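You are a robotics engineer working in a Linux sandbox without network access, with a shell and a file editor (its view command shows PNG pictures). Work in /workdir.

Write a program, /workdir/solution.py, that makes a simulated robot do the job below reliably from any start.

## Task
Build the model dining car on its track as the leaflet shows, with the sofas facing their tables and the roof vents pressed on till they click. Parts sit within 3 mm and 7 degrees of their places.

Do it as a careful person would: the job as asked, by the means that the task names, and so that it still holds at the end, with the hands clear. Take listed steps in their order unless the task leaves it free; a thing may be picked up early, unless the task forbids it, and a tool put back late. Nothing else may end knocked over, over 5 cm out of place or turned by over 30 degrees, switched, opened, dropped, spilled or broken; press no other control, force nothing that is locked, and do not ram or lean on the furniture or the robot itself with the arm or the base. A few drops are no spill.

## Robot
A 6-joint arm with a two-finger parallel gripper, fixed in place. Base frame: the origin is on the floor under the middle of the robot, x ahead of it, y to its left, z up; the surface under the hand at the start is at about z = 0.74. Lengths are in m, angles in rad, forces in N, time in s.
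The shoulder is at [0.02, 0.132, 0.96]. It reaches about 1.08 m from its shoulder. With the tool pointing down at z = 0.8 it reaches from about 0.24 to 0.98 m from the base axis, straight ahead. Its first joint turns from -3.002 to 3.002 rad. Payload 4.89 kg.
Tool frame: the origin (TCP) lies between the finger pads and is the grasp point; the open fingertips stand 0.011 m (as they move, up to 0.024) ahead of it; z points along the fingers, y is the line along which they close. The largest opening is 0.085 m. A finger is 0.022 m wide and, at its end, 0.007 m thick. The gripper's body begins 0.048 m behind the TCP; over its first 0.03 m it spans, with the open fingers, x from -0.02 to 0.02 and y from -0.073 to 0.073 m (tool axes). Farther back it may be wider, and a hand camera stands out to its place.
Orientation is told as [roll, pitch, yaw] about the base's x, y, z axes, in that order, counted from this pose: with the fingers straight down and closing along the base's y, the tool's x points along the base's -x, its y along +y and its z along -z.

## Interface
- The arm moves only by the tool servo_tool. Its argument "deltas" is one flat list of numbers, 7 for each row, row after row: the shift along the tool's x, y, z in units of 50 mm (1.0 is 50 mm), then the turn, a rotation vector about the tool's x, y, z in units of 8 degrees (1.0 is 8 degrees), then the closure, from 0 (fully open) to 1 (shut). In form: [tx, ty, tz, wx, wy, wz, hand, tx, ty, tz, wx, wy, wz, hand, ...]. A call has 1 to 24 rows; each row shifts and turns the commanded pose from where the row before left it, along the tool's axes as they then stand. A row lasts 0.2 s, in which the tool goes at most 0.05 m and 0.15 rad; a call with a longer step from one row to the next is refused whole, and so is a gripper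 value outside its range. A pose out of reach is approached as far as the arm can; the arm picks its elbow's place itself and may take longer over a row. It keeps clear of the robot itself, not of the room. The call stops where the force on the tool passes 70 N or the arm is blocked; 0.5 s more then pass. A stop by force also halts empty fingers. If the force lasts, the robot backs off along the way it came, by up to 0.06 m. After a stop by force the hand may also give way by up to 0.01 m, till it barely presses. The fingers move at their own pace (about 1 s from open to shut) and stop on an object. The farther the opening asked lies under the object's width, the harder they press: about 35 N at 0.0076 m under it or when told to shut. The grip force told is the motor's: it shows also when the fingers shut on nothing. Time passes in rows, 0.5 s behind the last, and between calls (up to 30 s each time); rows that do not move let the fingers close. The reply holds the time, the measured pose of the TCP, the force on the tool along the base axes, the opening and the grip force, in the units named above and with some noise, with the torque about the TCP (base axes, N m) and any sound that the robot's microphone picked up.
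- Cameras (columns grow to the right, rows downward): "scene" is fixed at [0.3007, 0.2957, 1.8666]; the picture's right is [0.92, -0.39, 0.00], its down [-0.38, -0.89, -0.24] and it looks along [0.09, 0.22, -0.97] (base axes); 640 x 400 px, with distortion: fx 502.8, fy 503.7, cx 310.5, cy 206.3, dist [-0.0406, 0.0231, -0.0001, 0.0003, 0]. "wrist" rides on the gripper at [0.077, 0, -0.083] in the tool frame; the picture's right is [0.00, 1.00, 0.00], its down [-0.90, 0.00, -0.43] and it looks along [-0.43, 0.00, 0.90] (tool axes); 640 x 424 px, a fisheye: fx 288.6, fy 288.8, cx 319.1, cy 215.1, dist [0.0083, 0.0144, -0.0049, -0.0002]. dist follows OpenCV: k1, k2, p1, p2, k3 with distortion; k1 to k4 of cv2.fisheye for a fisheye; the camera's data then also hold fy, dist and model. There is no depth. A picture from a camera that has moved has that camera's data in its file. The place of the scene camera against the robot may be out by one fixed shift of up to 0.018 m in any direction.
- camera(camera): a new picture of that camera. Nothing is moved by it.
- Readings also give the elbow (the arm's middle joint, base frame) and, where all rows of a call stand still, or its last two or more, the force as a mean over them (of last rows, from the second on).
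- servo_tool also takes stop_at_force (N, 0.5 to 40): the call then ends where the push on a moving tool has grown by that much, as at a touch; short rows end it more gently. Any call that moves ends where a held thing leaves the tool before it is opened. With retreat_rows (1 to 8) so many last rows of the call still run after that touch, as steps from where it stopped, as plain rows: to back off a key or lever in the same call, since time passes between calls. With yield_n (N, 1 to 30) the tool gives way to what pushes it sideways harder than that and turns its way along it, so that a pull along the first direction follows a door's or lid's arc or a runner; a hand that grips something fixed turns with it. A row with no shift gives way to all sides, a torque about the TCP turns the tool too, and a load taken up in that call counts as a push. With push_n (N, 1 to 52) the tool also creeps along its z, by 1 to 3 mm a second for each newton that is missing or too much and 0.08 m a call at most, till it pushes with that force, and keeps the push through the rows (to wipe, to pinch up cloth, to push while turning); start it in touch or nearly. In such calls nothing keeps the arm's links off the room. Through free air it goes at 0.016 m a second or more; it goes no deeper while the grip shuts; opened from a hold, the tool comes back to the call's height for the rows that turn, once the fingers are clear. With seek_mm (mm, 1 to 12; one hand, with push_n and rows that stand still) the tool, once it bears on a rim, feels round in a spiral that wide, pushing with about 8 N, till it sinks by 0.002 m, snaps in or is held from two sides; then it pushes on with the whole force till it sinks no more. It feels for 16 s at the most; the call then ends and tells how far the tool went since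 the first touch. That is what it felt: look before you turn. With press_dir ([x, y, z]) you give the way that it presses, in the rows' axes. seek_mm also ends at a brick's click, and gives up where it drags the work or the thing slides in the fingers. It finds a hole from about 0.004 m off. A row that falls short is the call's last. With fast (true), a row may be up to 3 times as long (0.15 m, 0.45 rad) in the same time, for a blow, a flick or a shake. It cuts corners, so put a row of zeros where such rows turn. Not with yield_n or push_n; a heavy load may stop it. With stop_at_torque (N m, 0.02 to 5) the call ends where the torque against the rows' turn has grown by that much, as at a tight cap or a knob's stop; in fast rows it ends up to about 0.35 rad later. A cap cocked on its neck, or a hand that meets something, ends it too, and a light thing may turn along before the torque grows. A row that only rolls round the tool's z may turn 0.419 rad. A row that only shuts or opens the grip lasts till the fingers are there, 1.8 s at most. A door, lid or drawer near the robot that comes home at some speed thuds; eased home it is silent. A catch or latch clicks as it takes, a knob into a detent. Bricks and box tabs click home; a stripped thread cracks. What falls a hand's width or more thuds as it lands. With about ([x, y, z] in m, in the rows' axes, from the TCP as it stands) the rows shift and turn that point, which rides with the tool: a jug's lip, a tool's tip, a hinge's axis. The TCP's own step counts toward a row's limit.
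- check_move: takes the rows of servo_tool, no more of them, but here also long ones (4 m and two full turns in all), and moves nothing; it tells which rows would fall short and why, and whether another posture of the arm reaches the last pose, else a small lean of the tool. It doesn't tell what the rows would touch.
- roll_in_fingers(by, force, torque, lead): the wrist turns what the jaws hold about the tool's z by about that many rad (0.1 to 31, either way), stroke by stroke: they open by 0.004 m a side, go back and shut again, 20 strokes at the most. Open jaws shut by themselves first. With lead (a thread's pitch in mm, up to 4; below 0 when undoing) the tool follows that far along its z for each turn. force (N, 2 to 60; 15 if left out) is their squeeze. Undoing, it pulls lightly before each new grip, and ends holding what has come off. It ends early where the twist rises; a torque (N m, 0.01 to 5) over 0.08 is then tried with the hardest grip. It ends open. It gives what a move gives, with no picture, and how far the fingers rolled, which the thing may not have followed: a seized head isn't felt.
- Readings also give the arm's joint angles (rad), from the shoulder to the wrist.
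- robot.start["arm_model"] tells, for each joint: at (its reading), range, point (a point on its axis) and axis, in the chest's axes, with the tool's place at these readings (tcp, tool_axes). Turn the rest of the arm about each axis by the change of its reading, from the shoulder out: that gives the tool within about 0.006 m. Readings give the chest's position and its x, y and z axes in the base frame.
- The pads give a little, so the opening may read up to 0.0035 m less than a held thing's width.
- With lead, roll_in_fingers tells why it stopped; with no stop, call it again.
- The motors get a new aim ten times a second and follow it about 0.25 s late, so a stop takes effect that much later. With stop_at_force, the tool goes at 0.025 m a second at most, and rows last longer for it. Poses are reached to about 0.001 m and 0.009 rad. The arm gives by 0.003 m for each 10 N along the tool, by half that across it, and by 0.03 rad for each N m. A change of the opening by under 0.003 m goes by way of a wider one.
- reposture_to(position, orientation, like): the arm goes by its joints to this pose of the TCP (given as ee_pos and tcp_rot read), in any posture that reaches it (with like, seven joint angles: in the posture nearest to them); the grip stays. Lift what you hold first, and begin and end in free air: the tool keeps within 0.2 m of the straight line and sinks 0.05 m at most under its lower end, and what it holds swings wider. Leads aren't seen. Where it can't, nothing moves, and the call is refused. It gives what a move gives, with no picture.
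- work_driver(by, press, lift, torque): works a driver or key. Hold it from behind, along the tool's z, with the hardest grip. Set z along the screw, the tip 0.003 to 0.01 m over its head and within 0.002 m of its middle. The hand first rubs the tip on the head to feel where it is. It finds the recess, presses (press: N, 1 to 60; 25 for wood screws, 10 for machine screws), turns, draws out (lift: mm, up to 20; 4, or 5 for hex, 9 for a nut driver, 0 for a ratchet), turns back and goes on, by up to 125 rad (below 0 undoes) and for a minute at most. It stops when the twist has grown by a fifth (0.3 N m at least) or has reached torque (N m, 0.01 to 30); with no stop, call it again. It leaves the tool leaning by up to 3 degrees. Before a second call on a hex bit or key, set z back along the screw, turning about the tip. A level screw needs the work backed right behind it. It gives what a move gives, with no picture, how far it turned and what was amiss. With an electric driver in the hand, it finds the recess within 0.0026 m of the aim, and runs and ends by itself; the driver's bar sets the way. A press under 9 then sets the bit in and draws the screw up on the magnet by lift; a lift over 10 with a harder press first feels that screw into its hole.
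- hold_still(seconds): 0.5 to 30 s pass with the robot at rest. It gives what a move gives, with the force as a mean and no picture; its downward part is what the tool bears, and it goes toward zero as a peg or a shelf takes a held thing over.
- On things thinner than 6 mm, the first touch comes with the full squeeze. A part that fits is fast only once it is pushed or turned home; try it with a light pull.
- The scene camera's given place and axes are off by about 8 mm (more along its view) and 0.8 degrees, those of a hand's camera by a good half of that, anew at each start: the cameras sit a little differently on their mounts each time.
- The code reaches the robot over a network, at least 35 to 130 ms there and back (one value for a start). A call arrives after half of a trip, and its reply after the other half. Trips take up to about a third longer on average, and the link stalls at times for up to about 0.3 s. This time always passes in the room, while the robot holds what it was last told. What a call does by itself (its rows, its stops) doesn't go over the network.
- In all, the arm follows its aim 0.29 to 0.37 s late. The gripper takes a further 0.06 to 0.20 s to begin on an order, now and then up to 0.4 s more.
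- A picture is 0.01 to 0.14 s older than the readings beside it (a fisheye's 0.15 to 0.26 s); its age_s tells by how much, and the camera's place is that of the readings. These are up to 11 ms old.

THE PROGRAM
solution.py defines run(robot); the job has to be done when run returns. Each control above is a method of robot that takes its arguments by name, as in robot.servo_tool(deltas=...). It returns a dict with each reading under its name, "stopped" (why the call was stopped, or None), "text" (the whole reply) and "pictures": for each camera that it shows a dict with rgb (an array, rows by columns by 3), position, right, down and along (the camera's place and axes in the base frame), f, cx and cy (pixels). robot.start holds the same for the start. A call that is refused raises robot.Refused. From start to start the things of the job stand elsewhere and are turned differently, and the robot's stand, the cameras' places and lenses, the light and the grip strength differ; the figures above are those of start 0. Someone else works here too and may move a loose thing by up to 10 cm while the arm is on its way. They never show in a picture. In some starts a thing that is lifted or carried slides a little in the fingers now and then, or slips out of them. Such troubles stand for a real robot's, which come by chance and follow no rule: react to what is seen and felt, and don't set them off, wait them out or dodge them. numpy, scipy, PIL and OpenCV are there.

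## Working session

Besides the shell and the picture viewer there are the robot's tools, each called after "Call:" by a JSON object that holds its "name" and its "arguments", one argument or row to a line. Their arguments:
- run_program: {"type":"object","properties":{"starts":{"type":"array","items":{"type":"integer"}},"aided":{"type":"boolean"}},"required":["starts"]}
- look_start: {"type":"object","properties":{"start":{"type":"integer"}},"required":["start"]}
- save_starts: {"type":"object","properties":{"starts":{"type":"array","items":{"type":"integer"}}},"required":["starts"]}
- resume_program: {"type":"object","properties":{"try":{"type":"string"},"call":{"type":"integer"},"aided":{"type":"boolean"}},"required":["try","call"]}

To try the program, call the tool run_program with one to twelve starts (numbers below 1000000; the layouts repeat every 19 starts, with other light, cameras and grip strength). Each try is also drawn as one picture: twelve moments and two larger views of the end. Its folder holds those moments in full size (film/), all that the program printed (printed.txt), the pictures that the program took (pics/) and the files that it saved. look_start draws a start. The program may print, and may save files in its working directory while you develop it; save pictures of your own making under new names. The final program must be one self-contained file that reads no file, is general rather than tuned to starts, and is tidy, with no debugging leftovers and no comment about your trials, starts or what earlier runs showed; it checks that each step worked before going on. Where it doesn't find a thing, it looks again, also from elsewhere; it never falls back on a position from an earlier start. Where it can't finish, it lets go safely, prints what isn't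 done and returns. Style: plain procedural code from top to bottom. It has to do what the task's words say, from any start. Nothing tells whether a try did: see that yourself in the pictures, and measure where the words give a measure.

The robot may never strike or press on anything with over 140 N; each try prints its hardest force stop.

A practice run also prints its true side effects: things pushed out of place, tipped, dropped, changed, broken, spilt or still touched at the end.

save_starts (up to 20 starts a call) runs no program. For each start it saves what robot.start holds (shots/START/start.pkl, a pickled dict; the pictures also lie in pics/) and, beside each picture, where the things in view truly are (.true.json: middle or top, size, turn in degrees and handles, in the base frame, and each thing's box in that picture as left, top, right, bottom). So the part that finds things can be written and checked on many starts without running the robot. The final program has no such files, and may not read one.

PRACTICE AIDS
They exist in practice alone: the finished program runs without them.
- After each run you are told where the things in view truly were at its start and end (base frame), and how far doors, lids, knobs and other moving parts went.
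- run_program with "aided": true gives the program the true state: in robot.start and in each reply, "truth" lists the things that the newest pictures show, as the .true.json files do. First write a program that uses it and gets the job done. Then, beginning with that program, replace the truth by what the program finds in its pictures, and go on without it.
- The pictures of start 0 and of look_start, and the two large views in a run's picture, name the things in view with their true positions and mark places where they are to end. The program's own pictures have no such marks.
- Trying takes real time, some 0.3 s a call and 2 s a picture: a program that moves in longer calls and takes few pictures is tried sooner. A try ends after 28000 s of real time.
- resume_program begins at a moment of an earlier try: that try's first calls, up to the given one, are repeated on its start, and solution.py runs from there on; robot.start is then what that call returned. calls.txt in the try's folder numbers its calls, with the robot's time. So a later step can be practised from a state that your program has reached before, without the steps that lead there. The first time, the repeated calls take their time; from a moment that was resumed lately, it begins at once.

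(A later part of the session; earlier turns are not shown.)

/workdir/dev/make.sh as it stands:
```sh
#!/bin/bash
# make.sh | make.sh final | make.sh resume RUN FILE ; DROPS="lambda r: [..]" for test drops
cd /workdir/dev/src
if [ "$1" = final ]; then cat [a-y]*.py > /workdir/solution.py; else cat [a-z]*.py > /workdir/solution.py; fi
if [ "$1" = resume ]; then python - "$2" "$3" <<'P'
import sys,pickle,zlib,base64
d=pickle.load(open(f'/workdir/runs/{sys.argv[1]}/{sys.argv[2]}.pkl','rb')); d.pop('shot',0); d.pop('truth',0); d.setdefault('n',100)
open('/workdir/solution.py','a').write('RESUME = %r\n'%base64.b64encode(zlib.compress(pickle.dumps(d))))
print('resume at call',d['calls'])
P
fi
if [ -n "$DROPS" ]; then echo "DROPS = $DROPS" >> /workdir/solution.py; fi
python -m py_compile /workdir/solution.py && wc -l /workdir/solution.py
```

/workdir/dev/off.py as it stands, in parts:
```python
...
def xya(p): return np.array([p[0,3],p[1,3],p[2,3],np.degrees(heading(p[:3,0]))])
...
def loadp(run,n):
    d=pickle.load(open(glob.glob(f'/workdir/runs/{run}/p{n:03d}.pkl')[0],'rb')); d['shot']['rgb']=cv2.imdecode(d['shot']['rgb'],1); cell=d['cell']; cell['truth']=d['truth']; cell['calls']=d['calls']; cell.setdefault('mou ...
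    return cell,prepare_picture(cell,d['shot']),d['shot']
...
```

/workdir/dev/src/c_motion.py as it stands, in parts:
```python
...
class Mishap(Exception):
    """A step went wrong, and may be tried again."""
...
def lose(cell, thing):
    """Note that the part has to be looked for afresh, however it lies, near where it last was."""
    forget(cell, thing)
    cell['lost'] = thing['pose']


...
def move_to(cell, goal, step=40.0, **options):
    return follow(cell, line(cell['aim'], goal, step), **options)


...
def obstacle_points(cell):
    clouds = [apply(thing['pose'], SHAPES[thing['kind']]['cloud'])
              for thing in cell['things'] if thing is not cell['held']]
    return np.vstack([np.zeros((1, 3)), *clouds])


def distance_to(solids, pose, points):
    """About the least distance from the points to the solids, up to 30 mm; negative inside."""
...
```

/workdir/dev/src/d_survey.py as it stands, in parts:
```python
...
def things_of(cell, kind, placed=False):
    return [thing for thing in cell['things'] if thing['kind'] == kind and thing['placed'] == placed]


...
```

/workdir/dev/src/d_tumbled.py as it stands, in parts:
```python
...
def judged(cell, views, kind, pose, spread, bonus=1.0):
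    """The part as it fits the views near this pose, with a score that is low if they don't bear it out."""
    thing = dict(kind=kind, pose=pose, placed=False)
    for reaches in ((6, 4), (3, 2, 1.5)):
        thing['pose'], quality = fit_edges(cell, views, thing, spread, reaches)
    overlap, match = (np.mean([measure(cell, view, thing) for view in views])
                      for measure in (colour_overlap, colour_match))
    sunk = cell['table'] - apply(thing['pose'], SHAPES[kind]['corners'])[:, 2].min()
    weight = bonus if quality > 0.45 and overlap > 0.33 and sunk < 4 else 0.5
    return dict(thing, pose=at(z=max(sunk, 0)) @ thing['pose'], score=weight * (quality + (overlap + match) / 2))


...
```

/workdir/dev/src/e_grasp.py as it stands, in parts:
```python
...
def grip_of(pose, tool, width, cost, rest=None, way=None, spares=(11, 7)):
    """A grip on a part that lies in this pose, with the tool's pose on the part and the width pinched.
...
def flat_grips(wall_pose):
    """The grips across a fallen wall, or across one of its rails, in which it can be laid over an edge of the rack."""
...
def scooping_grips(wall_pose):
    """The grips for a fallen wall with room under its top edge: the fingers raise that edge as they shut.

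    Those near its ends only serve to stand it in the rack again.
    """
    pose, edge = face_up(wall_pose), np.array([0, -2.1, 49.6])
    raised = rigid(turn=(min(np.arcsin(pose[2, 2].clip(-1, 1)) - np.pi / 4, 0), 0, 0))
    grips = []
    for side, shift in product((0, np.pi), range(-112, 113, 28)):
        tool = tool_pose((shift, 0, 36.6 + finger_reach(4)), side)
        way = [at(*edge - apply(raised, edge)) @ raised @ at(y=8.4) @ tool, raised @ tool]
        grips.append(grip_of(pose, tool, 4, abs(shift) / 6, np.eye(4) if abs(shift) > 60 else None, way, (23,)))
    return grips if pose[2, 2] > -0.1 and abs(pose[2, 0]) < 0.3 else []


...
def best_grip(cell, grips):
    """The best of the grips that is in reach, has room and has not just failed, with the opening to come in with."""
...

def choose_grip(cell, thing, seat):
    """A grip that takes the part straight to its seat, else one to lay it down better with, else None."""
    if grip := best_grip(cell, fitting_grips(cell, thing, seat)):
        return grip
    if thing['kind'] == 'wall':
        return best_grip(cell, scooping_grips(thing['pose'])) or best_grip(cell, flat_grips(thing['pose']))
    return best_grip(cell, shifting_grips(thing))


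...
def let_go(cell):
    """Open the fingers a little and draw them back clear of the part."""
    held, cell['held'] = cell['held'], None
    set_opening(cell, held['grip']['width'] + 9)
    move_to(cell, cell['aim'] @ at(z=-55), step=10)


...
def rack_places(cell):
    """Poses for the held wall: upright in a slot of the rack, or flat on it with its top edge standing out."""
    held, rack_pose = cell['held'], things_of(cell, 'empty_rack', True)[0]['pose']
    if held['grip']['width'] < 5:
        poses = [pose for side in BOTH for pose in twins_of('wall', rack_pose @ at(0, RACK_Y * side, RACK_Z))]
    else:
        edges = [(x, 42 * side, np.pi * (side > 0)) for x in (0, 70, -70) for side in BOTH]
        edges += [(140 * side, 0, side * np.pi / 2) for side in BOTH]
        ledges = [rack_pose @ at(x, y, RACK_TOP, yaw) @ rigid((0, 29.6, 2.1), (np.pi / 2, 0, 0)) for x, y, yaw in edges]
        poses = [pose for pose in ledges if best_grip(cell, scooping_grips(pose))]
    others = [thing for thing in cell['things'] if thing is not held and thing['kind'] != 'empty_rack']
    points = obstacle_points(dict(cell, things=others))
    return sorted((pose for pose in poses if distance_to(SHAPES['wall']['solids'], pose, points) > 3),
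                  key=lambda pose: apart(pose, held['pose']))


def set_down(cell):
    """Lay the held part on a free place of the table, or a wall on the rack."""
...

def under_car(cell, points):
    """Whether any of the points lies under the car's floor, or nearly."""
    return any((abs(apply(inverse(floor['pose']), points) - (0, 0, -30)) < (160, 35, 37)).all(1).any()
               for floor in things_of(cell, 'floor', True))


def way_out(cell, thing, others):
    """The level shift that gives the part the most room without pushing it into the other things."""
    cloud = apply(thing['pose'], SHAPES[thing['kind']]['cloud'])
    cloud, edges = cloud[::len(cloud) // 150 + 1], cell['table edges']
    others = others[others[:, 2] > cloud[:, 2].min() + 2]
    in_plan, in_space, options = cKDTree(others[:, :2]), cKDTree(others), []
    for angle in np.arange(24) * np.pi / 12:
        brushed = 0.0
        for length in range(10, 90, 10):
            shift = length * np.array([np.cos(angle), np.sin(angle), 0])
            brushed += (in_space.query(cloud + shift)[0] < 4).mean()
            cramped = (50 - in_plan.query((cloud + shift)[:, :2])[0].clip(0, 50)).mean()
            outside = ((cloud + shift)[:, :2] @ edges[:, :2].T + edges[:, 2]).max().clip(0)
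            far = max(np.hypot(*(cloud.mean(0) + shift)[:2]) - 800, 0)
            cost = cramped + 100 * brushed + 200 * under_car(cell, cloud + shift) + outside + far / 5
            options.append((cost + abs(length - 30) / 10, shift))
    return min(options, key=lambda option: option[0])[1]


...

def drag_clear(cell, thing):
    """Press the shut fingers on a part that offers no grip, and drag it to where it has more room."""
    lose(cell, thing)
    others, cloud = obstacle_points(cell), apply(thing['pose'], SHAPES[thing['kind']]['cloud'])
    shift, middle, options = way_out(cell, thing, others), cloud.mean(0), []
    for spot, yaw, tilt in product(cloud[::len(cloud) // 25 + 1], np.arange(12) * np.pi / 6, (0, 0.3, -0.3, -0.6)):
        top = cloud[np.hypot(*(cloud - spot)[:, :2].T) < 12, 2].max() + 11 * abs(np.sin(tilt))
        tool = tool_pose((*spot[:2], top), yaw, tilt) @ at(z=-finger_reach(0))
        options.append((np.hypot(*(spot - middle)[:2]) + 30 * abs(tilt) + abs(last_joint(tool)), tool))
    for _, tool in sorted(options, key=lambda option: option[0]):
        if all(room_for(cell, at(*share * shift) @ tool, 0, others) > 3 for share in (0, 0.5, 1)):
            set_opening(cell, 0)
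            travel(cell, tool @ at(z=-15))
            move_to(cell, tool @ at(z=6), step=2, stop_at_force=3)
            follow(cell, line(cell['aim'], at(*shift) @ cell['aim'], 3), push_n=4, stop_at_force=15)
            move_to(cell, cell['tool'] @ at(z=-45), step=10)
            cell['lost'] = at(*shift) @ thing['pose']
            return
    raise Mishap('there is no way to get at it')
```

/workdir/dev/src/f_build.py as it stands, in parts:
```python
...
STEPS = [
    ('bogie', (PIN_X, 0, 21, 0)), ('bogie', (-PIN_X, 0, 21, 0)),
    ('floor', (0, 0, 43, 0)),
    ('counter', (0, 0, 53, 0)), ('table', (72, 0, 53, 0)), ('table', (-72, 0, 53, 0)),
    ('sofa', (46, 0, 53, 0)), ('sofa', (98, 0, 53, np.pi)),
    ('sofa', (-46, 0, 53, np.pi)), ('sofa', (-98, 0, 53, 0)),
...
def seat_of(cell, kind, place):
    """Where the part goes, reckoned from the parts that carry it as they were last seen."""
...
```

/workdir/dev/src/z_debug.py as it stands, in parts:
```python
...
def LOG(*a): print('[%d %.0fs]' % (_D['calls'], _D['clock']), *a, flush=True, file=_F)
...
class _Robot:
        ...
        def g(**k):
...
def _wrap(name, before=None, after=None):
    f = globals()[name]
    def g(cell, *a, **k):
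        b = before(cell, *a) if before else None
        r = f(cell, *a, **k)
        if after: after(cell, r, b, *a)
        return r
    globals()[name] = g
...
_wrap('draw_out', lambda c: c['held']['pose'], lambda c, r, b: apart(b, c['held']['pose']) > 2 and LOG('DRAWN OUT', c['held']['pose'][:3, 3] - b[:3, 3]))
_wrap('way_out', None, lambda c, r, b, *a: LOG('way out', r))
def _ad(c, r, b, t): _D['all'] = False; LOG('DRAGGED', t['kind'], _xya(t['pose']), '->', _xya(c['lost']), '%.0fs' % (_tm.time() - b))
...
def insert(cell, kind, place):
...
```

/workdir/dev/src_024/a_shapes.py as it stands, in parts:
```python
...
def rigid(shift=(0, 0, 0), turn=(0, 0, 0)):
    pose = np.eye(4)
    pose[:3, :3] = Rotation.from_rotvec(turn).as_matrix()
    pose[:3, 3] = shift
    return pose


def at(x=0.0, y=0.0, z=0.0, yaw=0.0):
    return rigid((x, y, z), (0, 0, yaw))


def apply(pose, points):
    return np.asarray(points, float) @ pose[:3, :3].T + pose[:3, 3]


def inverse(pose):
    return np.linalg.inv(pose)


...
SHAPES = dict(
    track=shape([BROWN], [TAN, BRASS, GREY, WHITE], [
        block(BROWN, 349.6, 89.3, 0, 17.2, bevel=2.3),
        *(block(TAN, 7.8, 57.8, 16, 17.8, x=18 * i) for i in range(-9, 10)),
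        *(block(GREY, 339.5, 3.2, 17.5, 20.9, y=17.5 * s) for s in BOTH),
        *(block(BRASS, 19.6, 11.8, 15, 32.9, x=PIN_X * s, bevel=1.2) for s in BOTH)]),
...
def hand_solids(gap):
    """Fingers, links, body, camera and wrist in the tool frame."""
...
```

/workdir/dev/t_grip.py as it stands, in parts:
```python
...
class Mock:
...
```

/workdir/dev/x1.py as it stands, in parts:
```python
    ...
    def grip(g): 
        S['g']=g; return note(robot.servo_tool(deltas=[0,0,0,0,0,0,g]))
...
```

```bash
cd /workdir/dev; python - <<'P'
s=open('src/d_tumbled.py').read()
s=s.replace("""    weight = bonus if quality > 0.45 and overlap > 0.33 and sunk < 4 else 0.5
""","""    on_its_head = kind == 'wall' and thing['pose'][2, 2] < -0.9
    weight = bonus - 0.12 * on_its_head if quality > 0.45 and overlap > 0.33 and sunk < 4 else 0.5
""")
open('src/d_tumbled.py','w').write(s)
P
cat t_grip.py | head -30; cat > /tmp/m.py <<'P'
exec(open('/workdir/dev/t_grip.py').read().split("if __name__")[0].split("\nfor ")[0])
for run,n in (('024_start36',84),('024_start28',92),('024_start19',100),('024_start29',89),('024_start33',86),('024_start22',113)):
    cell,_,_=loadp(run,n); cell['failed grips']=[]; cell['tries']=0; cell['held']=None
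    w=[t for t in cell['things'] if t['kind']=='wall' and not t['placed']]
    if not w:
        L=sorted(glob.glob(f'/workdir/runs/{run}/t*.pkl')); 
        cell['things'].append(dict(kind='wall',placed=False,pose=at(411.3,575.2,756,np.radians(-45))@rigid(turn=(.07,0,0)) if '19' in run else at(378.93,545.96,761,np.radians(133.07))@rigid(turn=(np.pi/2,0,0)) if '33' in run else at(353,528,753,np.radians(-46))@rigid(turn=(-2.0,0,0))@at(z=-25)))
        w=cell['things'][-1:]
    w=w[0]; t0=time.time(); cell['held']=w; seat=seat_of(cell,'wall',STEPS[13][1]); cell['held']=None
    things=cell['things']; g=choose_grip(cell,w,seat)
    cl=apply(w['pose'],SHAPES['wall']['cloud']); cell['held']=w
    print(run,xya(w['pose']),g and (g['width'],g['rest'] is not None,len(g['way']),g['tool'][:3,3],round(g['cost'],1)),'under',under_car(cell,cl),cell['track']['pose'][:3,:3].T@way_out(cell,w,obstacle_points(cell)),'%.1fs'%(time.time()-t0))
P
python /tmp/m.py
```

```text
exec(open('/workdir/dev/off.py').read())
class Mock:
    class Refused(Exception): pass
    def __init__(s,cell): s.c=cell; s.tool=cell['tool'].copy(); s.rows=0; s.path=[]
    def servo_tool(s,deltas,**k):
        for r in np.reshape(deltas,(-1,7)):
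            assert np.linalg.norm(r[:3])<=1.0001 and np.linalg.norm(r[3:6])*np.radians(8)<=0.15,(r)
            s.tool=s.tool@rigid(r[:3]*50,r[3:6]*np.radians(8)); s.rows+=1; s.path.append(s.tool)
        e=Rotation.from_matrix(s.tool[:3,:3]@np.diag([-1,1,-1])).as_euler('xyz')
        return dict(ee_pos=(s.tool[:3,3]-s.c['reading offset'])/1000,tcp_rot=e,finger_gap=max(85*(1-r[6]),s.c['held']['gap'] if s.c['held'] else 0)/1000,moment=[0,0,0],wrist_force=[0,0,0],stopped=None)
for run in ['016_start5','016_start7','016_start8','016_start12','016_start15']:
    cell=pickle.load(open(f'/workdir/runs/{run}/s00.pkl','rb'))['cell']
    cell['aim']=cell['tool']; cell['robot']=Mock(cell); cell['lost']=None
    cell['table edges']=ConvexHull(obstacle_points(cell)[1:,:2]).equations
    print(run)
    for t in cell['things']:
        if t['kind'] in GUIDES:
            place=[p for k,p in STEPS if k==t['kind']][0]
            seat=cell['track']['pose']@at(*place); cell['held']=None
            t0=time.time(); g=best_grip(cell,fitting_grips(cell,t,seat)); t1=time.time()
            s='%-8s %s r=%.0f fit %.1fs %s'%(t['kind'],xya(t['pose']).round(),np.hypot(*t['pose'][:2,3]),t1-t0,None if g is None else '%.1f'%g['cost'])
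            if g is None:
                gs=shifting_grips(t); t2=time.time(); g=best_grip(cell,gs); t3=time.time()
                s+=' shift %d %.1f %.1fs %s'%(len(gs),t2-t1,t3-t2,None if g is None else (np.degrees(yaw_and_tilt(taking_pose(g,g['pose']))).round(),g['skew'],g['width'],g['tool'][:3,3],round(g['cost'],1)))
                if g:
                    t['in hand']=inverse(g['tool']); t['grip']=g; t['gap']=g['width']; cell['held']=t; old=t['pose']; t['pose']=g['pose']
                    try: p=free_place(cell); s+=' place %s r=%.0f %.1fs'%(xya(p).round(),np.hypot(*p[:2,3]),time.time()-t3)
                    except Mishap as e: s+=str(e)
                    t['pose']=old
            print('  ',s)
024_start36 [734.4  275.73 759.66 157.32] (49.6, True, 1, array([ 0.  , 14.84, 24.8 ]), np.float64(-8.1)) under True [-10.   0.   0.] 0.5s
024_start28 [385.52 543.53 761.72 167.76] (4, True, 2, array([112.  ,   0.  ,  60.79]), np.float64(24.8)) under True [-25.99  14.98  -0.  ] 0.4s
024_start19 [411.3 575.2 756.  -45. ] (4, True, 2, array([-84.  ,   0.  ,  60.79]), np.float64(17.5)) under True [69.32 39.94  0.  ] 0.8s
024_start29 [336.65 512.21 763.4  -46.  ] (20, True, 1, array([58.  , 18.02, 10.  ]), np.float64(3.6)) under True [-8.66  5.    0.  ] 0.9s
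024_start33 [378.93 545.96 761.   133.07] (49.6, True, 1, array([84.  , 14.84, 24.8 ]), np.float64(-1.0)) under False [-0.03 40.    0.  ] 1.1s
024_start22 [748.04 283.88 752.12 124.68] (49.6, True, 1, array([-112.  ,   14.84,   24.8 ]), np.float64(0.2)) under False [-21.23 -21.2    0.  ] 0.9s
```

```bash
cd /workdir/dev; cat > ed.py <<'P'
def edit(f,*pairs):
    s=open('/workdir/dev/src/'+f).read()
    for a,b in pairs:
        assert s.count(a)==1,(f,a,s.count(a))
        s=s.replace(a,b)
    open('/workdir/dev/src/'+f,'w').write(s)
def between(f,a,b,new):
    s=open('/workdir/dev/src/'+f).read(); i=s.index(a); j=s.index(b,i) if b else len(s)
    open('/workdir/dev/src/'+f,'w').write(s[:i]+new+s[j:])
P
python - <<'P'
import sys; sys.path.insert(0,'/workdir/dev')
from ed import *
between('e_grasp.py','def way_out','def drag_clear','''def ways_out(cell, thing, others):
    """Level shifts of the part: first those that give it room without pushing it into the other things."""
    cloud = apply(thing['pose'], SHAPES[thing['kind']]['cloud'])
    cloud, edges = cloud[::len(cloud) // 150 + 1], cell['table edges']
    others = others[others[:, 2] > cloud[:, 2].min() + 2]
    in_plan, in_space, options = cKDTree(others[:, :2]), cKDTree(others), []
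    for angle in np.arange(24) * np.pi / 12:
        brushed = 0.0
        for length in range(10, 90, 10):
            shift = length * np.array([np.cos(angle), np.sin(angle), 0])
            brushed += (in_space.query(cloud + shift)[0] < 4).mean()
            cramped = (50 - in_plan.query((cloud + shift)[:, :2])[0].clip(0, 50)).mean()
            outside = ((cloud + shift)[:, :2] @ edges[:, :2].T + edges[:, 2]).max().clip(0)
            far = max(np.hypot(*(cloud.mean(0) + shift)[:2]) - 800, 0)
            options.append((cramped + 100 * brushed + outside + far / 5 + abs(length - 30) / 10, shift))
    return [shift for _, shift in sorted(options, key=lambda option: option[0])]


def draw_out(cell):
    """Slide the part that has just been taken out from under the car: lifted there, it would tip the car over."""
    held, others = cell['held'], obstacle_points(cell)
    if not under_car(cell, held):
        return
    for shift in ways_out(cell, held, others):
        hands = [at(*share * shift + (0, 0, 3)) @ cell['aim'] for share in (0.5, 1)]
        if (np.linalg.norm(shift) < 55 and not under_car(cell, dict(held, pose=at(*0.7 * shift) @ held['pose']))
                and all(distance_to(hand_solids(cell['gap']), hand, others) > 1 for hand in hands)):
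            move_to(cell, hands[-1], step=3, stop_at_force=5)
            break
    if under_car(cell, held):
        cell['failed grips'].append(cell['aim'])
        let_go(cell)
        lose(cell, held)
        raise Mishap('it is still under the car')


''')
between('e_grasp.py','def under_car','def ways_out','')
edit('e_grasp.py',
("def choose_grip",'''def under_car(cell, thing):
    """Whether some of the part lies under the car's floor, or nearly."""
    points = apply(thing['pose'], SHAPES[thing['kind']]['cloud'])
    return any((abs(apply(inverse(floor['pose']), points) - (0, 0, -30)) < (158, 34, 37)).all(1).any()
               for floor in things_of(cell, 'floor', True))


def choose_grip'''),
("""        return best_grip(cell, scooping_grips(thing['pose'])) or best_grip(cell, flat_grips(thing['pose']))
""","""        may_rise = thing['pose'][2, 2] > 0.7 or not under_car(cell, thing)
        return best_grip(cell, flat_grips(thing['pose']) + scooping_grips(thing['pose']) * bool(may_rise))
"""),
("""        grips.append(grip_of(pose, tool, 4, abs(shift) / 6, np.eye(4) if abs(shift) > 60 else None, way, (23,)))
""","""        cost, rest = (-30, None) if abs(shift) < 60 else (0, np.eye(4))
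        grips.append(grip_of(pose, tool, 4, cost + abs(shift) / 6, rest, way, (23,)))
"""),
("if best_grip(cell, scooping_grips(pose))]","if best_grip(cell, [grip for grip in scooping_grips(pose) if grip['rest'] is None])]"),
("way_out(cell, thing, others), cloud.mean(0)","ways_out(cell, thing, others)[0], cloud.mean(0)"))
edit('z_debug.py',("_wrap('way_out', None, lambda c, r, b, *a: LOG('way out', r))","_wrap('ways_out', None, lambda c, r, b, *a: LOG('way out', r[0]))"))
P
sed -i "s/under_car(cell,cl)/under_car(cell,w)/; s/way_out(cell,w,obstacle_points(cell))/ways_out(cell,w,obstacle_points(cell))[0]/" /tmp/m.py; cat >> /tmp/m.py <<'P'
    if g:
        cell['tool']=cell['aim']=g['pose']@g['way'][-1]; cell['robot']=Mock(cell); w.update({'in hand':inverse(g['tool']),'grip':g,'gap':g['width'],'pose':g['pose']}); cell['gap']=g['width']; cell['closure']=1.; p0=cell['tool'][:3,3].copy()
        try:
            draw_out(cell); print('    drawn',cell['track']['pose'][:3,:3].T@(cell['tool'][:3,3]-p0))
            if g['rest'] is not None: set_down(cell); print('    set down',apply(inverse(cell['track']['pose']),w['pose'][:3,3]))
        except Mishap as e: print('   ',e)
P
python /tmp/m.py; DROPS="lambda r: [int(r.integers(2,10)), int(r.choice([10,11,14,14,2])), int(r.choice([12,13])), int(r.choice([15,16,99]))]" ./make.sh
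```

```text
024_start36 [734.4  275.73 759.66 157.32] (49.6, True, 1, array([ 0.  , 14.84, 24.8 ]), np.float64(-8.1)) under True [-10.   0.   0.] 0.3s
    drawn [-30.     0.01   3.  ]
    set down [-301.75   30.59   15.5 ]
024_start28 [385.52 543.53 761.72 167.76] (49.6, True, 1, array([112.  ,  14.84,  24.8 ]), np.float64(0.3)) under True [-14.15  14.13  -0.  ] 1.1s
    drawn [-25.99  14.98   3.  ]
    set down [-327.67   98.84   15.5 ]
024_start19 [411.3 575.2 756.  -45. ] (4, True, 2, array([-84.  ,   0.  ,  60.79]), np.float64(17.5)) under True [69.32 39.94  0.  ] 0.8s
    drawn [12.98 48.29  3.  ]
    set down [-319.55   85.63   -0.  ]
024_start29 [336.65 512.21 763.4  -46.  ] (20, True, 1, array([58.  , 18.02, 10.  ]), np.float64(3.6)) under True [-8.66  5.    0.  ] 0.7s
    drawn [-0. 10.  3.]
    set down [-251.65  127.25   15.5 ]
024_start33 [378.93 545.96 761.   133.07] (49.6, True, 1, array([84.  , 14.84, 24.8 ]), np.float64(-1.0)) under False [-0.03 40.    0.  ] 1.1s
    drawn [0. 0. 0.]
    set down [-245.29  103.73   15.5 ]
024_start22 [748.04 283.88 752.12 124.68] (49.6, True, 1, array([-112.  ,   14.84,   24.8 ]), np.float64(0.2)) under False [-21.23 -21.2    0.  ] 0.7s
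    drawn [0. 0. 0.]
    set down [-212.51  135.53   15.5 ]
1778 /workdir/solution.py
```

Call:
{"name": "run_program", "arguments": {
  "starts": [39,40,41,42,43,44,45,46,47,48,54,57],
  "aided": true
}}

```text
start 39: the program ran to its end; ended at 1332 s after 539 calls; force stops 0; side effects: none; picture: runs/025_start39/film.png
truly, at the start (base frame, m): bogie middle [0.503, 0.559, 0.755], turned 48.0 degrees; bogie middle [0.481, -0.216, 0.755], turned 72.0 degrees; carriage floor middle [0.466, 0.073, 0.781], turned -85.0 degrees; model sofa middle [0.508, 0.472, 0.754], turned -134.0 degrees; model sofa middle [0.577, 0.459, 0.754], turned 107.0 degrees; model sofa middle [0.691, -0.256, 0.754], turned 168.0 degrees; model sofa middle [0.551, -0.28, 0.754], turned -44.0 degrees; model table middle [0.523, 0.281, 0.75], turned -135.0 degrees; model table middle [0.453, 0.358, 0.75], turned 13.0 degrees; model counter middle [0.548, 0.408, 0.759], turned 175.0 degrees; carriage end middle [0.613, -0.408, 0.765], turned -69.0 degrees; carriage end middle [0.584, -0.2, 0.765], turned -60.0 degrees; window wall middle [0.727, 0.423, 0.771], turned -95.0 degrees; window wall middle [0.777, 0.418, 0.771], turned -95.0 degrees; carriage roof middle [0.754, 0.05, 0.748], turned -95.0 degrees; roof vent middle [0.613, -0.264, 0.747], turned -11.0 degrees
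truly, at the end (base frame, m): carriage floor middle [0.615, 0.099, 0.824], turned 90.0 degrees; carriage end middle [0.617, -0.04, 0.818], turned -90.0 degrees; carriage end middle [0.614, 0.239, 0.818], turned 90.0 degrees; window wall middle [0.592, 0.1, 0.818], turned 91.0 degrees; carriage roof middle [0.615, 0.099, 0.85], turned -90.0 degrees; roof vent middle [0.614, 0.237, 0.866], turned -69.0 degrees; roof vent middle [0.616, -0.038, 0.866], turned 108.0 degrees; track plinth middle [0.615, 0.1, 0.756], turned -90.0 degrees; leaflet middle [0.937, 0.007, 0.873], turned -95.0 degrees
The floor: it slipped out of the fingers.
The sofa: it slipped out of the fingers.
The wall: it slipped out of the fingers.
The vent: it slipped out of the fingers.
The dining car is built.

start 40: the program ran to its end; ended at 1969 s after 769 calls; force stops 0; side effects: none; picture: runs/025_start40/film.png
truly, at the start (base frame, m): bogie middle [0.165, 0.49, 0.755], turned -39.0 degrees; bogie middle [0.614, 0.292, 0.755], turned 72.0 degrees; carriage floor middle [0.324, 0.359, 0.781], turned -45.0 degrees; model sofa middle [0.269, 0.597, 0.754], turned -166.0 degrees; model sofa middle [0.124, 0.817, 0.754], turned -69.0 degrees; model sofa middle [0.672, -0.03, 0.754], turned -12.0 degrees; model sofa middle [0.602, 0.145, 0.754], turned 23.0 degrees; model table middle [0.484, 0.705, 0.75], turned -96.0 degrees; model table middle [0.074, 0.574, 0.75], turned -9.0 degrees; model counter middle [0.181, 0.566, 0.759], turned -176.0 degrees; carriage end middle [0.672, 0.225, 0.765], turned 52.0 degrees; carriage end middle [0.49, 0.163, 0.765], turned 73.0 degrees; window wall middle [0.277, 0.721, 0.771], turned -43.0 degrees; window wall middle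 [0.311, 0.758, 0.771], turned -43.0 degrees; carriage roof middle [0.525, 0.527, 0.748], turned -33.0 degrees; roof vent middle [0.643, 0.377, 0.747], turned 78.0 degrees
truly, at the end (base frame, m): carriage floor middle [0.434, 0.435, 0.824], turned -45.0 degrees; carriage end middle [0.533, 0.336, 0.818], turned -45.0 degrees; carriage end middle [0.336, 0.534, 0.818], turned 134.0 degrees; window wall middle [0.417, 0.419, 0.818], turned -45.0 degrees; carriage roof middle [0.434, 0.435, 0.85], turned 135.0 degrees; roof vent middle [0.337, 0.532, 0.866], turned 28.0 degrees; roof vent middle [0.531, 0.337, 0.866], turned -167.0 degrees; track plinth middle [0.435, 0.435, 0.756], turned -45.0 degrees; leaflet middle [0.759, 0.574, 0.873], turned -50.0 degrees
The sofa: it slipped out of the fingers.
The wall: it slipped out of the fingers.
The roof: it slipped out of the fingers.
The roof: it sits askew in the fingers.
The roof: it sits askew in the fingers.
The roof: it sits askew in the fingers.
The vent: it slipped out of the fingers.
The dining car is built.

start 41: the program ran to its end; ended at 1445 s after 573 calls; force stops 0; side effects: none; picture: runs/025_start41/film.png
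truly, at the start (base frame, m): bogie middle [0.603, 0.471, 0.755], turned 18.0 degrees; bogie middle [0.523, -0.096, 0.755], turned -34.0 degrees; carriage floor middle [0.555, 0.14, 0.781], turned -96.0 degrees; model sofa middle [0.494, 0.484, 0.754], turned -31.0 degrees; model sofa middle [0.658, 0.629, 0.754], turned -92.0 degrees; model sofa middle [0.537, -0.304, 0.754], turned 85.0 degrees; model sofa middle [0.495, -0.23, 0.754], turned -104.0 degrees; model table middle [0.704, 0.411, 0.75], turned -143.0 degrees; model table middle [0.505, 0.614, 0.75], turned 87.0 degrees; model counter middle [0.576, 0.622, 0.759], turned -84.0 degrees; carriage end middle [0.554, -0.2, 0.765], turned -17.0 degrees; carriage end middle [0.711, -0.142, 0.765], turned 7.0 degrees; window wall middle [0.788, 0.433, 0.771], turned -90.0 degrees; window wall middle [0.838, 0.433, 0.771], turned -90.0 degrees; carriage roof middle [0.759, 0.091, 0.748], turned -89.0 degrees; roof vent middle [0.666, -0.243, 0.747], turned 128.0 degrees
truly, at the end (base frame, m): carriage floor middle [0.664, 0.15, 0.824], turned -90.0 degrees; carriage end middle [0.664, 0.29, 0.818], turned 90.0 degrees; carriage end middle [0.664, 0.011, 0.818], turned -90.0 degrees; window wall middle [0.64, 0.15, 0.818], turned -90.0 degrees; carriage roof middle [0.664, 0.15, 0.85], turned -90.0 degrees; roof vent middle [0.665, 0.287, 0.866], turned 56.0 degrees; roof vent middle [0.664, 0.012, 0.866], turned 38.0 degrees; track plinth middle [0.665, 0.15, 0.756], turned -90.0 degrees; slotted rack middle [0.813, 0.433, 0.75], turned -90.0 degrees; leaflet middle [0.937, 0.056, 0.873], turned -92.0 degrees
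The floor: it slipped out of the fingers.
The wall: it slipped out of the fingers.
The wall: it could not be taken.
The roof: it slipped out of the fingers.
The vent: it slipped out of the fingers.
The dining car is built.

start 42: the program ran to its end; ended at 1377 s after 562 calls; force stops 0; side effects: none; picture: runs/025_start42/film.png
truly, at the start (base frame, m): bogie middle [0.144, 0.542, 0.755], turned -69.0 degrees; bogie middle [0.592, 0.321, 0.755], turned 78.0 degrees; carriage floor middle [0.299, 0.504, 0.781], turned -44.0 degrees; model sofa middle [0.245, 0.713, 0.754], turned 80.0 degrees; model sofa middle [0.071, 0.779, 0.754], turned -179.0 degrees; model sofa middle [0.864, 0.358, 0.754], turned 123.0 degrees; model sofa middle [0.775, 0.151, 0.754], turned 14.0 degrees; model table middle [0.104, 0.703, 0.75], turned -83.0 degrees; model table middle [0.253, 0.436, 0.75], turned 49.0 degrees; model counter middle [0.187, 0.679, 0.759], turned -160.0 degrees; carriage end middle [0.755, 0.374, 0.765], turned 91.0 degrees; carriage end middle [0.624, 0.166, 0.765], turned 79.0 degrees; window wall middle [0.289, 0.803, 0.771], turned -42.0 degrees; window wall middle [0.322, 0.84, 0.771], turned -42.0 degrees; carriage roof middle [0.57, 0.552, 0.748], turned -31.0 degrees; roof vent middle [0.441, 0.25, 0.747], turned -61.0 degrees
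truly, at the end (base frame, m): carriage floor middle [0.436, 0.506, 0.824], turned -45.0 degrees; carriage end middle [0.535, 0.407, 0.818], turned -45.0 degrees; carriage end middle [0.337, 0.604, 0.818], turned 135.0 degrees; window wall middle [0.42, 0.488, 0.818], turned 135.0 degrees; carriage roof middle [0.436, 0.507, 0.85], turned -45.0 degrees; roof vent middle [0.533, 0.409, 0.866], turned 44.0 degrees; roof vent middle [0.339, 0.603, 0.866], turned 24.0 degrees; track plinth middle [0.435, 0.506, 0.756], turned -45.0 degrees; slotted rack middle [0.306, 0.821, 0.75], turned -42.0 degrees; leaflet middle [0.668, 0.754, 0.873], turned -42.0 degrees
The sofa: test drop failed.
The wall: it slipped out of the fingers.
The wall: it could not be taken.
The roof: it slipped out of the fingers.
The dining car is built.

start 43: the program ran to its end; ended at 3360 s after 1669 calls; force stops 0; side effects: none; picture: runs/025_start43/film.png
truly, at the start (base frame, m): bogie middle [0.203, 0.705, 0.755], turned 166.0 degrees; bogie middle [0.664, 0.283, 0.755], turned 64.0 degrees; carriage floor middle [0.311, 0.449, 0.781], turned 148.0 degrees; model sofa middle [0.065, 0.73, 0.754], turned 52.0 degrees; model sofa middle [0.008, 0.707, 0.754], turned -94.0 degrees; model sofa middle [0.589, 0.359, 0.754], turned -92.0 degrees; model sofa middle [0.772, 0.19, 0.754], turned -174.0 degrees; model table middle [0.398, 0.87, 0.75], turned -32.0 degrees; model table middle [0.121, 0.749, 0.75], turned 53.0 degrees; model counter middle [0.168, 0.646, 0.759], turned 52.0 degrees; carriage end middle [0.695, 0.385, 0.765], turned -76.0 degrees; carriage end middle [0.527, 0.209, 0.765], turned 84.0 degrees; window wall middle [0.234, 0.834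, 0.771], turned -49.0 degrees; window wall middle [0.272, 0.867, 0.771], turned -49.0 degrees; carriage roof middle [0.518, 0.585, 0.748], turned -44.0 degrees; roof vent middle [0.589, 0.621, 0.747], turned -35.0 degrees
truly, at the end (base frame, m): carriage floor middle [0.399, 0.541, 0.824], turned -45.0 degrees; model sofa middle [0.367, 0.573, 0.807], turned -45.0 degrees; model table middle [0.348, 0.592, 0.803], turned -45.0 degrees; carriage end middle [0.498, 0.442, 0.818], turned -45.0 degrees; carriage end middle [0.301, 0.64, 0.818], turned 134.0 degrees; window wall middle [0.382, 0.524, 0.818], turned -45.0 degrees; carriage roof middle [0.4, 0.541, 0.85], turned 135.0 degrees; roof vent middle [0.216, 0.555, 0.747], turned 157.0 degrees; roof vent middle [0.497, 0.444, 0.866], turned 102.0 degrees; track plinth middle [0.4, 0.541, 0.756], turned -45.0 degrees; slotted rack middle [0.257, 0.854, 0.75], turned -46.0 degrees
The floor: it slipped out of the fingers.
The table: it slipped out of the fingers.
The wall: it slipped out of the fingers.
The vent: it slipped out of the fingers.
The vent: it would not go in.
The vent: it would not go in.
The vent: it would not go in.
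The vent: it would not go in.
The vent: it would not go in.
The vent: it would not go in.
The vent: it would not go in.
The vent: it would not go in.
The vent: it would not go in.
The vent: it would not go in.
The vent: it would not go in.
The vent: it would not go in.
The vent: it would not go in.
Not finished: the vent could not be put in its place. Not in place: vent

start 44: the program ran to its end; ended at 1141 s after 455 calls; force stops 0; side effects: none; picture: runs/025_start44/film.png
truly, at the start (base frame, m): bogie middle [0.139, 0.509, 0.755], turned -67.0 degrees; bogie middle [0.397, 0.172, 0.755], turned 51.0 degrees; carriage floor middle [0.289, 0.36, 0.781], turned -44.0 degrees; model sofa middle [0.236, 0.615, 0.754], turned -96.0 degrees; model sofa middle [0.171, 0.627, 0.754], turned -43.0 degrees; model sofa middle [0.508, 0.138, 0.754], turned -85.0 degrees; model sofa middle [0.682, 0.208, 0.754], turned -141.0 degrees; model table middle [0.171, 0.37, 0.75], turned -155.0 degrees; model table middle [-0.029, 0.576, 0.75], turned 128.0 degrees; model counter middle [0.143, 0.694, 0.759], turned -16.0 degrees; carriage end middle [0.598, 0.266, 0.765], turned -68.0 degrees; carriage end middle [0.622, 0.095, 0.765], turned 165.0 degrees; window wall middle [0.216, 0.757, 0.771], turned -44.0 degrees; window wall middle [0.251, 0.793, 0.771], turned -44.0 degrees; carriage roof middle [0.477, 0.504, 0.748], turned -38.0 degrees; roof vent middle [0.522, 0.225, 0.747], turned 61.0 degrees
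truly, at the end (base frame, m): carriage floor middle [0.364, 0.436, 0.824], turned 135.0 degrees; carriage end middle [0.266, 0.535, 0.818], turned 136.0 degrees; carriage roof middle [0.365, 0.436, 0.85], turned 135.0 degrees; roof vent middle [0.462, 0.339, 0.866], turned -167.0 degrees; roof vent middle [0.267, 0.533, 0.866], turned 163.0 degrees; track plinth middle [0.364, 0.435, 0.756], turned -45.0 degrees; slotted rack middle [0.234, 0.775, 0.75], turned -44.0 degrees; leaflet middle [0.656, 0.631, 0.873], turned -40.0 degrees
The bogie: it could not be taken.
The table: it slipped out of the fingers.
The end: it slipped out of the fingers.
The wall: it slipped out of the fingers.
The dining car is built.

start 45: the program ran to its end; ended at 1867 s after 721 calls; force stops 0; side effects: none; picture: runs/025_start45/film.png
truly, at the start (base frame, m): bogie middle [0.154, 0.586, 0.755], turned -92.0 degrees; bogie middle [0.511, 0.247, 0.755], turned 162.0 degrees; carriage floor middle [0.35, 0.421, 0.781], turned -45.0 degrees; model sofa middle [0.246, 0.668, 0.754], turned -71.0 degrees; model sofa middle [0.029, 0.713, 0.754], turned -76.0 degrees; model sofa middle [0.382, 0.302, 0.754], turned 35.0 degrees; model sofa middle [0.63, 0.134, 0.754], turned -124.0 degrees; model table middle [0.399, 0.876, 0.75], turned -84.0 degrees; model table middle [0.305, 0.948, 0.75], turned -21.0 degrees; model counter middle [0.399, 0.664, 0.759], turned 161.0 degrees; carriage end middle [0.593, 0.333, 0.765], turned -93.0 degrees; carriage end middle [0.83, 0.435, 0.765], turned 95.0 degrees; window wall middle [0.251, 0.797, 0.771], turned -45.0 degrees; window wall middle [0.286, 0.832, 0.771], turned -45.0 degrees; carriage roof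 middle [0.596, 0.53, 0.748], turned 129.0 degrees; roof vent middle [0.698, 0.279, 0.747], turned 37.0 degrees
truly, at the end (base frame, m): carriage floor middle [0.435, 0.506, 0.824], turned -45.0 degrees; carriage end middle [0.534, 0.408, 0.818], turned -45.0 degrees; carriage end middle [0.336, 0.604, 0.818], turned 135.0 degrees; window wall middle [0.418, 0.489, 0.818], turned -45.0 degrees; carriage roof middle [0.435, 0.505, 0.85], turned -45.0 degrees; roof vent middle [0.533, 0.409, 0.866], turned 173.0 degrees; roof vent middle [0.338, 0.602, 0.866], turned 74.0 degrees; track plinth middle [0.435, 0.506, 0.756], turned -45.0 degrees; slotted rack middle [0.268, 0.814, 0.75], turned -45.0 degrees; leaflet middle [0.72, 0.708, 0.873], turned -38.0 degrees
The floor: it slipped out of the fingers.
The sofa: it slipped out of the fingers.
The sofa: it could not be taken.
The sofa: it could not be taken.
The sofa: it slipped out of the fingers.
The wall: it slipped out of the fingers.
The vent: it slipped out of the fingers.
The dining car is built.

start 46: the program ran to its end; ended at 1600 s after 619 calls; force stops 0; side effects: none; picture: runs/025_start46/film.png
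truly, at the start (base frame, m): bogie middle [0.334, 0.638, 0.755], turned 154.0 degrees; bogie middle [0.664, 0.175, 0.755], turned 60.0 degrees; carriage floor middle [0.442, 0.37, 0.781], turned -48.0 degrees; model sofa middle [0.153, 0.8, 0.754], turned 116.0 degrees; model sofa middle [0.288, 0.763, 0.754], turned -143.0 degrees; model sofa middle [0.916, 0.35, 0.754], turned -16.0 degrees; model sofa middle [0.753, 0.33, 0.754], turned 64.0 degrees; model table middle [0.204, 0.623, 0.75], turned 168.0 degrees; model table middle [0.165, 0.584, 0.75], turned 53.0 degrees; model counter middle [0.281, 0.483, 0.759], turned -122.0 degrees; carriage end middle [0.79, 0.205, 0.765], turned -106.0 degrees; carriage end middle [0.837, 0.385, 0.765], turned 169.0 degrees; window wall middle [0.363, 0.802, 0.771], turned -42.0 degrees; window wall middle [0.396, 0.839, 0.771], turned -42.0 degrees; carriage roof middle [0.656, 0.535, 0.748], turned -46.0 degrees; roof vent middle [0.718, 0.125, 0.747], turned 105.0 degrees
truly, at the end (base frame, m): carriage floor middle [0.54, 0.471, 0.824], turned -45.0 degrees; carriage end middle [0.441, 0.569, 0.818], turned 136.0 degrees; carriage end middle [0.64, 0.373, 0.818], turned -44.0 degrees; window wall middle [0.523, 0.455, 0.818], turned 135.0 degrees; carriage roof middle [0.54, 0.472, 0.85], turned 135.0 degrees; roof vent middle [0.443, 0.568, 0.866], turned -19.0 degrees; roof vent middle [0.638, 0.375, 0.866], turned -32.0 degrees; track plinth middle [0.541, 0.47, 0.756], turned -45.0 degrees; slotted rack middle [0.379, 0.821, 0.75], turned -42.0 degrees; leaflet middle [0.763, 0.691, 0.873], turned -47.0 degrees
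The floor: it slipped out of the fingers.
The sofa: it could not be taken.
The wall: it slipped out of the fingers.
The roof: it slipped out of the fingers.
The vent: it slipped out of the fingers.
The vent: it could not be taken.
The vent: it could not be taken.
The vent: it could not be taken.
The vent: it could not be taken.
The vent: it could not be taken.
The dining car is built.

start 47: the program ran to its end; ended at 1362 s after 553 calls; force stops 0; side effects: none; picture: runs/025_start47/film.png
truly, at the start (base frame, m): bogie middle [0.131, 0.547, 0.755], turned -155.0 degrees; bogie middle [0.628, 0.101, 0.755], turned 68.0 degrees; carriage floor middle [0.326, 0.291, 0.781], turned -43.0 degrees; model sofa middle [0.172, 0.485, 0.754], turned 77.0 degrees; model sofa middle [0.094, 0.747, 0.754], turned 50.0 degrees; model sofa middle [0.747, 0.28, 0.754], turned -4.0 degrees; model sofa middle [0.369, 0.363, 0.754], turned -88.0 degrees; model table middle [0.022, 0.63, 0.75], turned -80.0 degrees; model table middle [0.299, 0.446, 0.75], turned 102.0 degrees; model counter middle [0.356, 0.839, 0.759], turned 58.0 degrees; carriage end middle [0.841, 0.404, 0.765], turned -138.0 degrees; carriage end middle [0.717, 0.218, 0.765], turned -167.0 degrees; window wall middle [0.265, 0.727, 0.771], turned -43.0 degrees; window wall middle [0.299, 0.764, 0.771], turned -43.0 degrees; carriage roof middle [0.558, 0.466, 0.748], turned -43.0 degrees; roof vent middle [0.502, 0.113, 0.747], turned 104.0 degrees
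truly, at the end (base frame, m): carriage floor middle [0.436, 0.435, 0.824], turned -45.0 degrees; carriage end middle [0.535, 0.336, 0.818], turned -45.0 degrees; carriage end middle [0.338, 0.533, 0.818], turned 135.0 degrees; window wall middle [0.42, 0.418, 0.818], turned 135.0 degrees; carriage roof middle [0.437, 0.435, 0.85], turned -45.0 degrees; roof vent middle [0.339, 0.532, 0.866], turned 59.0 degrees; roof vent middle [0.533, 0.337, 0.866], turned -142.0 degrees; track plinth middle [0.435, 0.435, 0.756], turned -45.0 degrees; leaflet middle [0.581, 0.696, 0.873], turned -43.0 degrees
The floor: it slipped out of the fingers.
The wall: it slipped out of the fingers.
The roof: it slipped out of the fingers.
The vent: it slipped out of the fingers.
The dining car is built.

start 48: the program ran to its end; ended at 1441 s after 585 calls; force stops 0; side effects: none; picture: runs/025_start48/film.png
truly, at the start (base frame, m): bogie middle [0.152, 0.445, 0.755], turned -53.0 degrees; bogie middle [0.539, 0.109, 0.755], turned -107.0 degrees; carriage floor middle [0.346, 0.302, 0.781], turned -50.0 degrees; model sofa middle [0.12, 0.644, 0.754], turned 82.0 degrees; model sofa middle [0.057, 0.492, 0.754], turned 4.0 degrees; model sofa middle [0.668, 0.01, 0.754], turned 133.0 degrees; model sofa middle [0.735, 0.238, 0.754], turned -65.0 degrees; model table middle [0.16, 0.585, 0.75], turned 77.0 degrees; model table middle [0.298, 0.238, 0.75], turned 51.0 degrees; model counter middle [0.061, 0.576, 0.759], turned 130.0 degrees; carriage end middle [0.655, 0.078, 0.765], turned 168.0 degrees; carriage end middle [0.678, 0.304, 0.765], turned 78.0 degrees; window wall middle [0.212, 0.722, 0.771], turned -41.0 degrees; window wall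 middle [0.245, 0.759, 0.771], turned -41.0 degrees; carriage roof middle [0.441, 0.513, 0.748], turned -46.0 degrees; roof vent middle [0.573, 0.375, 0.747], turned -151.0 degrees
truly, at the end (base frame, m): carriage floor middle [0.4, 0.4, 0.824], turned 135.0 degrees; carriage end middle [0.301, 0.499, 0.818], turned 135.0 degrees; carriage end middle [0.499, 0.302, 0.818], turned -45.0 degrees; window wall middle [0.382, 0.385, 0.818], turned 135.0 degrees; carriage roof middle [0.401, 0.4, 0.85], turned 135.0 degrees; roof vent middle [0.497, 0.303, 0.866], turned 16.0 degrees; roof vent middle [0.303, 0.498, 0.866], turned 55.0 degrees; track plinth middle [0.4, 0.4, 0.756], turned -45.0 degrees; slotted rack middle [0.229, 0.74, 0.75], turned -41.0 degrees; leaflet middle [0.622, 0.599, 0.873], turned -42.0 degrees
The sofa: it slipped out of the fingers.
The wall: it slipped out of the fingers.
The wall: it could not be taken.
The roof: it slipped out of the fingers.
The dining car is built.

start 54: the program ran to its end; ended at 2055 s after 785 calls; force stops 0; side effects: none; picture: runs/025_start54/film.png
truly, at the start (base frame, m): bogie middle [0.504, 0.443, 0.755], turned -97.0 degrees; bogie middle [0.444, -0.228, 0.755], turned -114.0 degrees; carriage floor middle [0.459, 0.08, 0.781], turned -85.0 degrees; model sofa middle [0.506, 0.347, 0.754], turned 115.0 degrees; model sofa middle [0.39, 0.27, 0.754], turned -40.0 degrees; model sofa middle [0.572, -0.309, 0.754], turned -51.0 degrees; model sofa middle [0.428, -0.134, 0.754], turned 70.0 degrees; model table middle [0.447, 0.355, 0.75], turned -164.0 degrees; model table middle [0.38, 0.075, 0.75], turned -127.0 degrees; model counter middle [0.437, 0.537, 0.759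], turned -1.0 degrees; carriage end middle [0.483, -0.322, 0.765], turned 25.0 degrees; carriage end middle [0.635, -0.222, 0.765], turned -174.0 degrees; window wall middle [0.659, 0.395, 0.771], turned -86.0 degrees; window wall middle [0.709, 0.398, 0.771], turned -86.0 degrees; carriage roof middle [0.659, 0.057, 0.748], turned -91.0 degrees; roof vent middle [0.697, -0.139, 0.747], turned 70.0 degrees
truly, at the end (base frame, m): bogie middle [0.564, 0.212, 0.776], turned 90.0 degrees; carriage floor middle [0.564, 0.099, 0.824], turned -90.0 degrees; model sofa middle [0.565, 0.145, 0.807], turned -90.0 degrees; model sofa middle [0.565, 0.197, 0.807], turned 90.0 degrees; model sofa middle [0.565, 0.001, 0.807], turned -90.0 degrees; model sofa middle [0.564, 0.053, 0.807], turned 90.0 degrees; model table middle [0.564, 0.027, 0.803], turned -90.0 degrees; model table middle [0.564, 0.171, 0.803], turned 90.0 degrees; model counter middle [0.565, 0.099, 0.812], turned 90.0 degrees; carriage end middle [0.565, -0.04, 0.818], turned -90.0 degrees; carriage end middle [0.563, 0.238, 0.818], turned 90.0 degrees; window wall middle [0.639, 0.323, 0.753], turned -84.0 degrees; window wall middle [0.714, 0.399, 0.771], turned -84.0 degrees; carriage roof middle [0.672, 0.055, 0.748], turned -95.0 degrees; roof vent middle [0.697, -0.139, 0.747], turned 70.0 degrees; roof vent middle [0.608, -0.15, 0.747], turned 153.0 degrees
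The bogie: it slipped out of the fingers.
The floor: it slipped out of the fingers.
The sofa: it sits askew in the fingers.
The wall: it slipped out of the fingers.
Not finished: the wall could not be put in its place. Not in place: wall, wall, roof, vent, vent

start 57: the program ran to its end; ended at 2164 s after 754 calls; force stops 0; side effects: none; picture: runs/025_start57/film.png
truly, at the start (base frame, m): bogie middle [0.188, 0.695, 0.755], turned 7.0 degrees; bogie middle [0.856, 0.302, 0.755], turned -71.0 degrees; carriage floor middle [0.405, 0.365, 0.781], turned 146.0 degrees; model sofa middle [0.309, 0.634, 0.754], turned -124.0 degrees; model sofa middle [0.286, 0.58, 0.754], turned 147.0 degrees; model sofa middle [0.622, 0.254, 0.754], turned -11.0 degrees; model sofa middle [0.657, 0.317, 0.754], turned 159.0 degrees; model table middle [0.378, 0.847, 0.75], turned -158.0 degrees; model table middle [0.251, 0.534, 0.75], turned 142.0 degrees; model counter middle [0.065, 0.66, 0.759], turned 31.0 degrees; carriage end middle [0.598, 0.154, 0.765], turned 78.0 degrees; carriage end middle [0.7, 0.21, 0.765], turned 175.0 degrees; window wall middle [0.304, 0.757, 0.771], turned -45.0 degrees; window wall middle [0.339, 0.792, 0.771], turned -45.0 degrees; carriage roof middle [0.559, 0.544, 0.748], turned -44.0 degrees; roof vent middle [0.673, 0.536, 0.747], turned -158.0 degrees
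truly, at the end (base frame, m): carriage floor middle [0.469, 0.471, 0.824], turned 135.0 degrees; carriage end middle [0.37, 0.569, 0.818], turned 134.0 degrees; carriage end middle [0.568, 0.373, 0.818], turned -45.0 degrees; window wall middle [0.453, 0.454, 0.818], turned -45.0 degrees; carriage roof middle [0.469, 0.471, 0.85], turned -45.0 degrees; roof vent middle [0.372, 0.568, 0.866], turned 122.0 degrees; roof vent middle [0.567, 0.374, 0.866], turned 0.0 degrees; track plinth middle [0.47, 0.47, 0.756], turned -45.0 degrees; leaflet middle [0.659, 0.759, 0.873], turned -39.0 degrees
The floor: it slipped out of the fingers.
The floor: it slipped out of the fingers.
The wall: it slipped out of the fingers.
The wall: it could not be taken.
The wall: it could not be taken.
The wall: it could not be taken.
The dining car is built.
```

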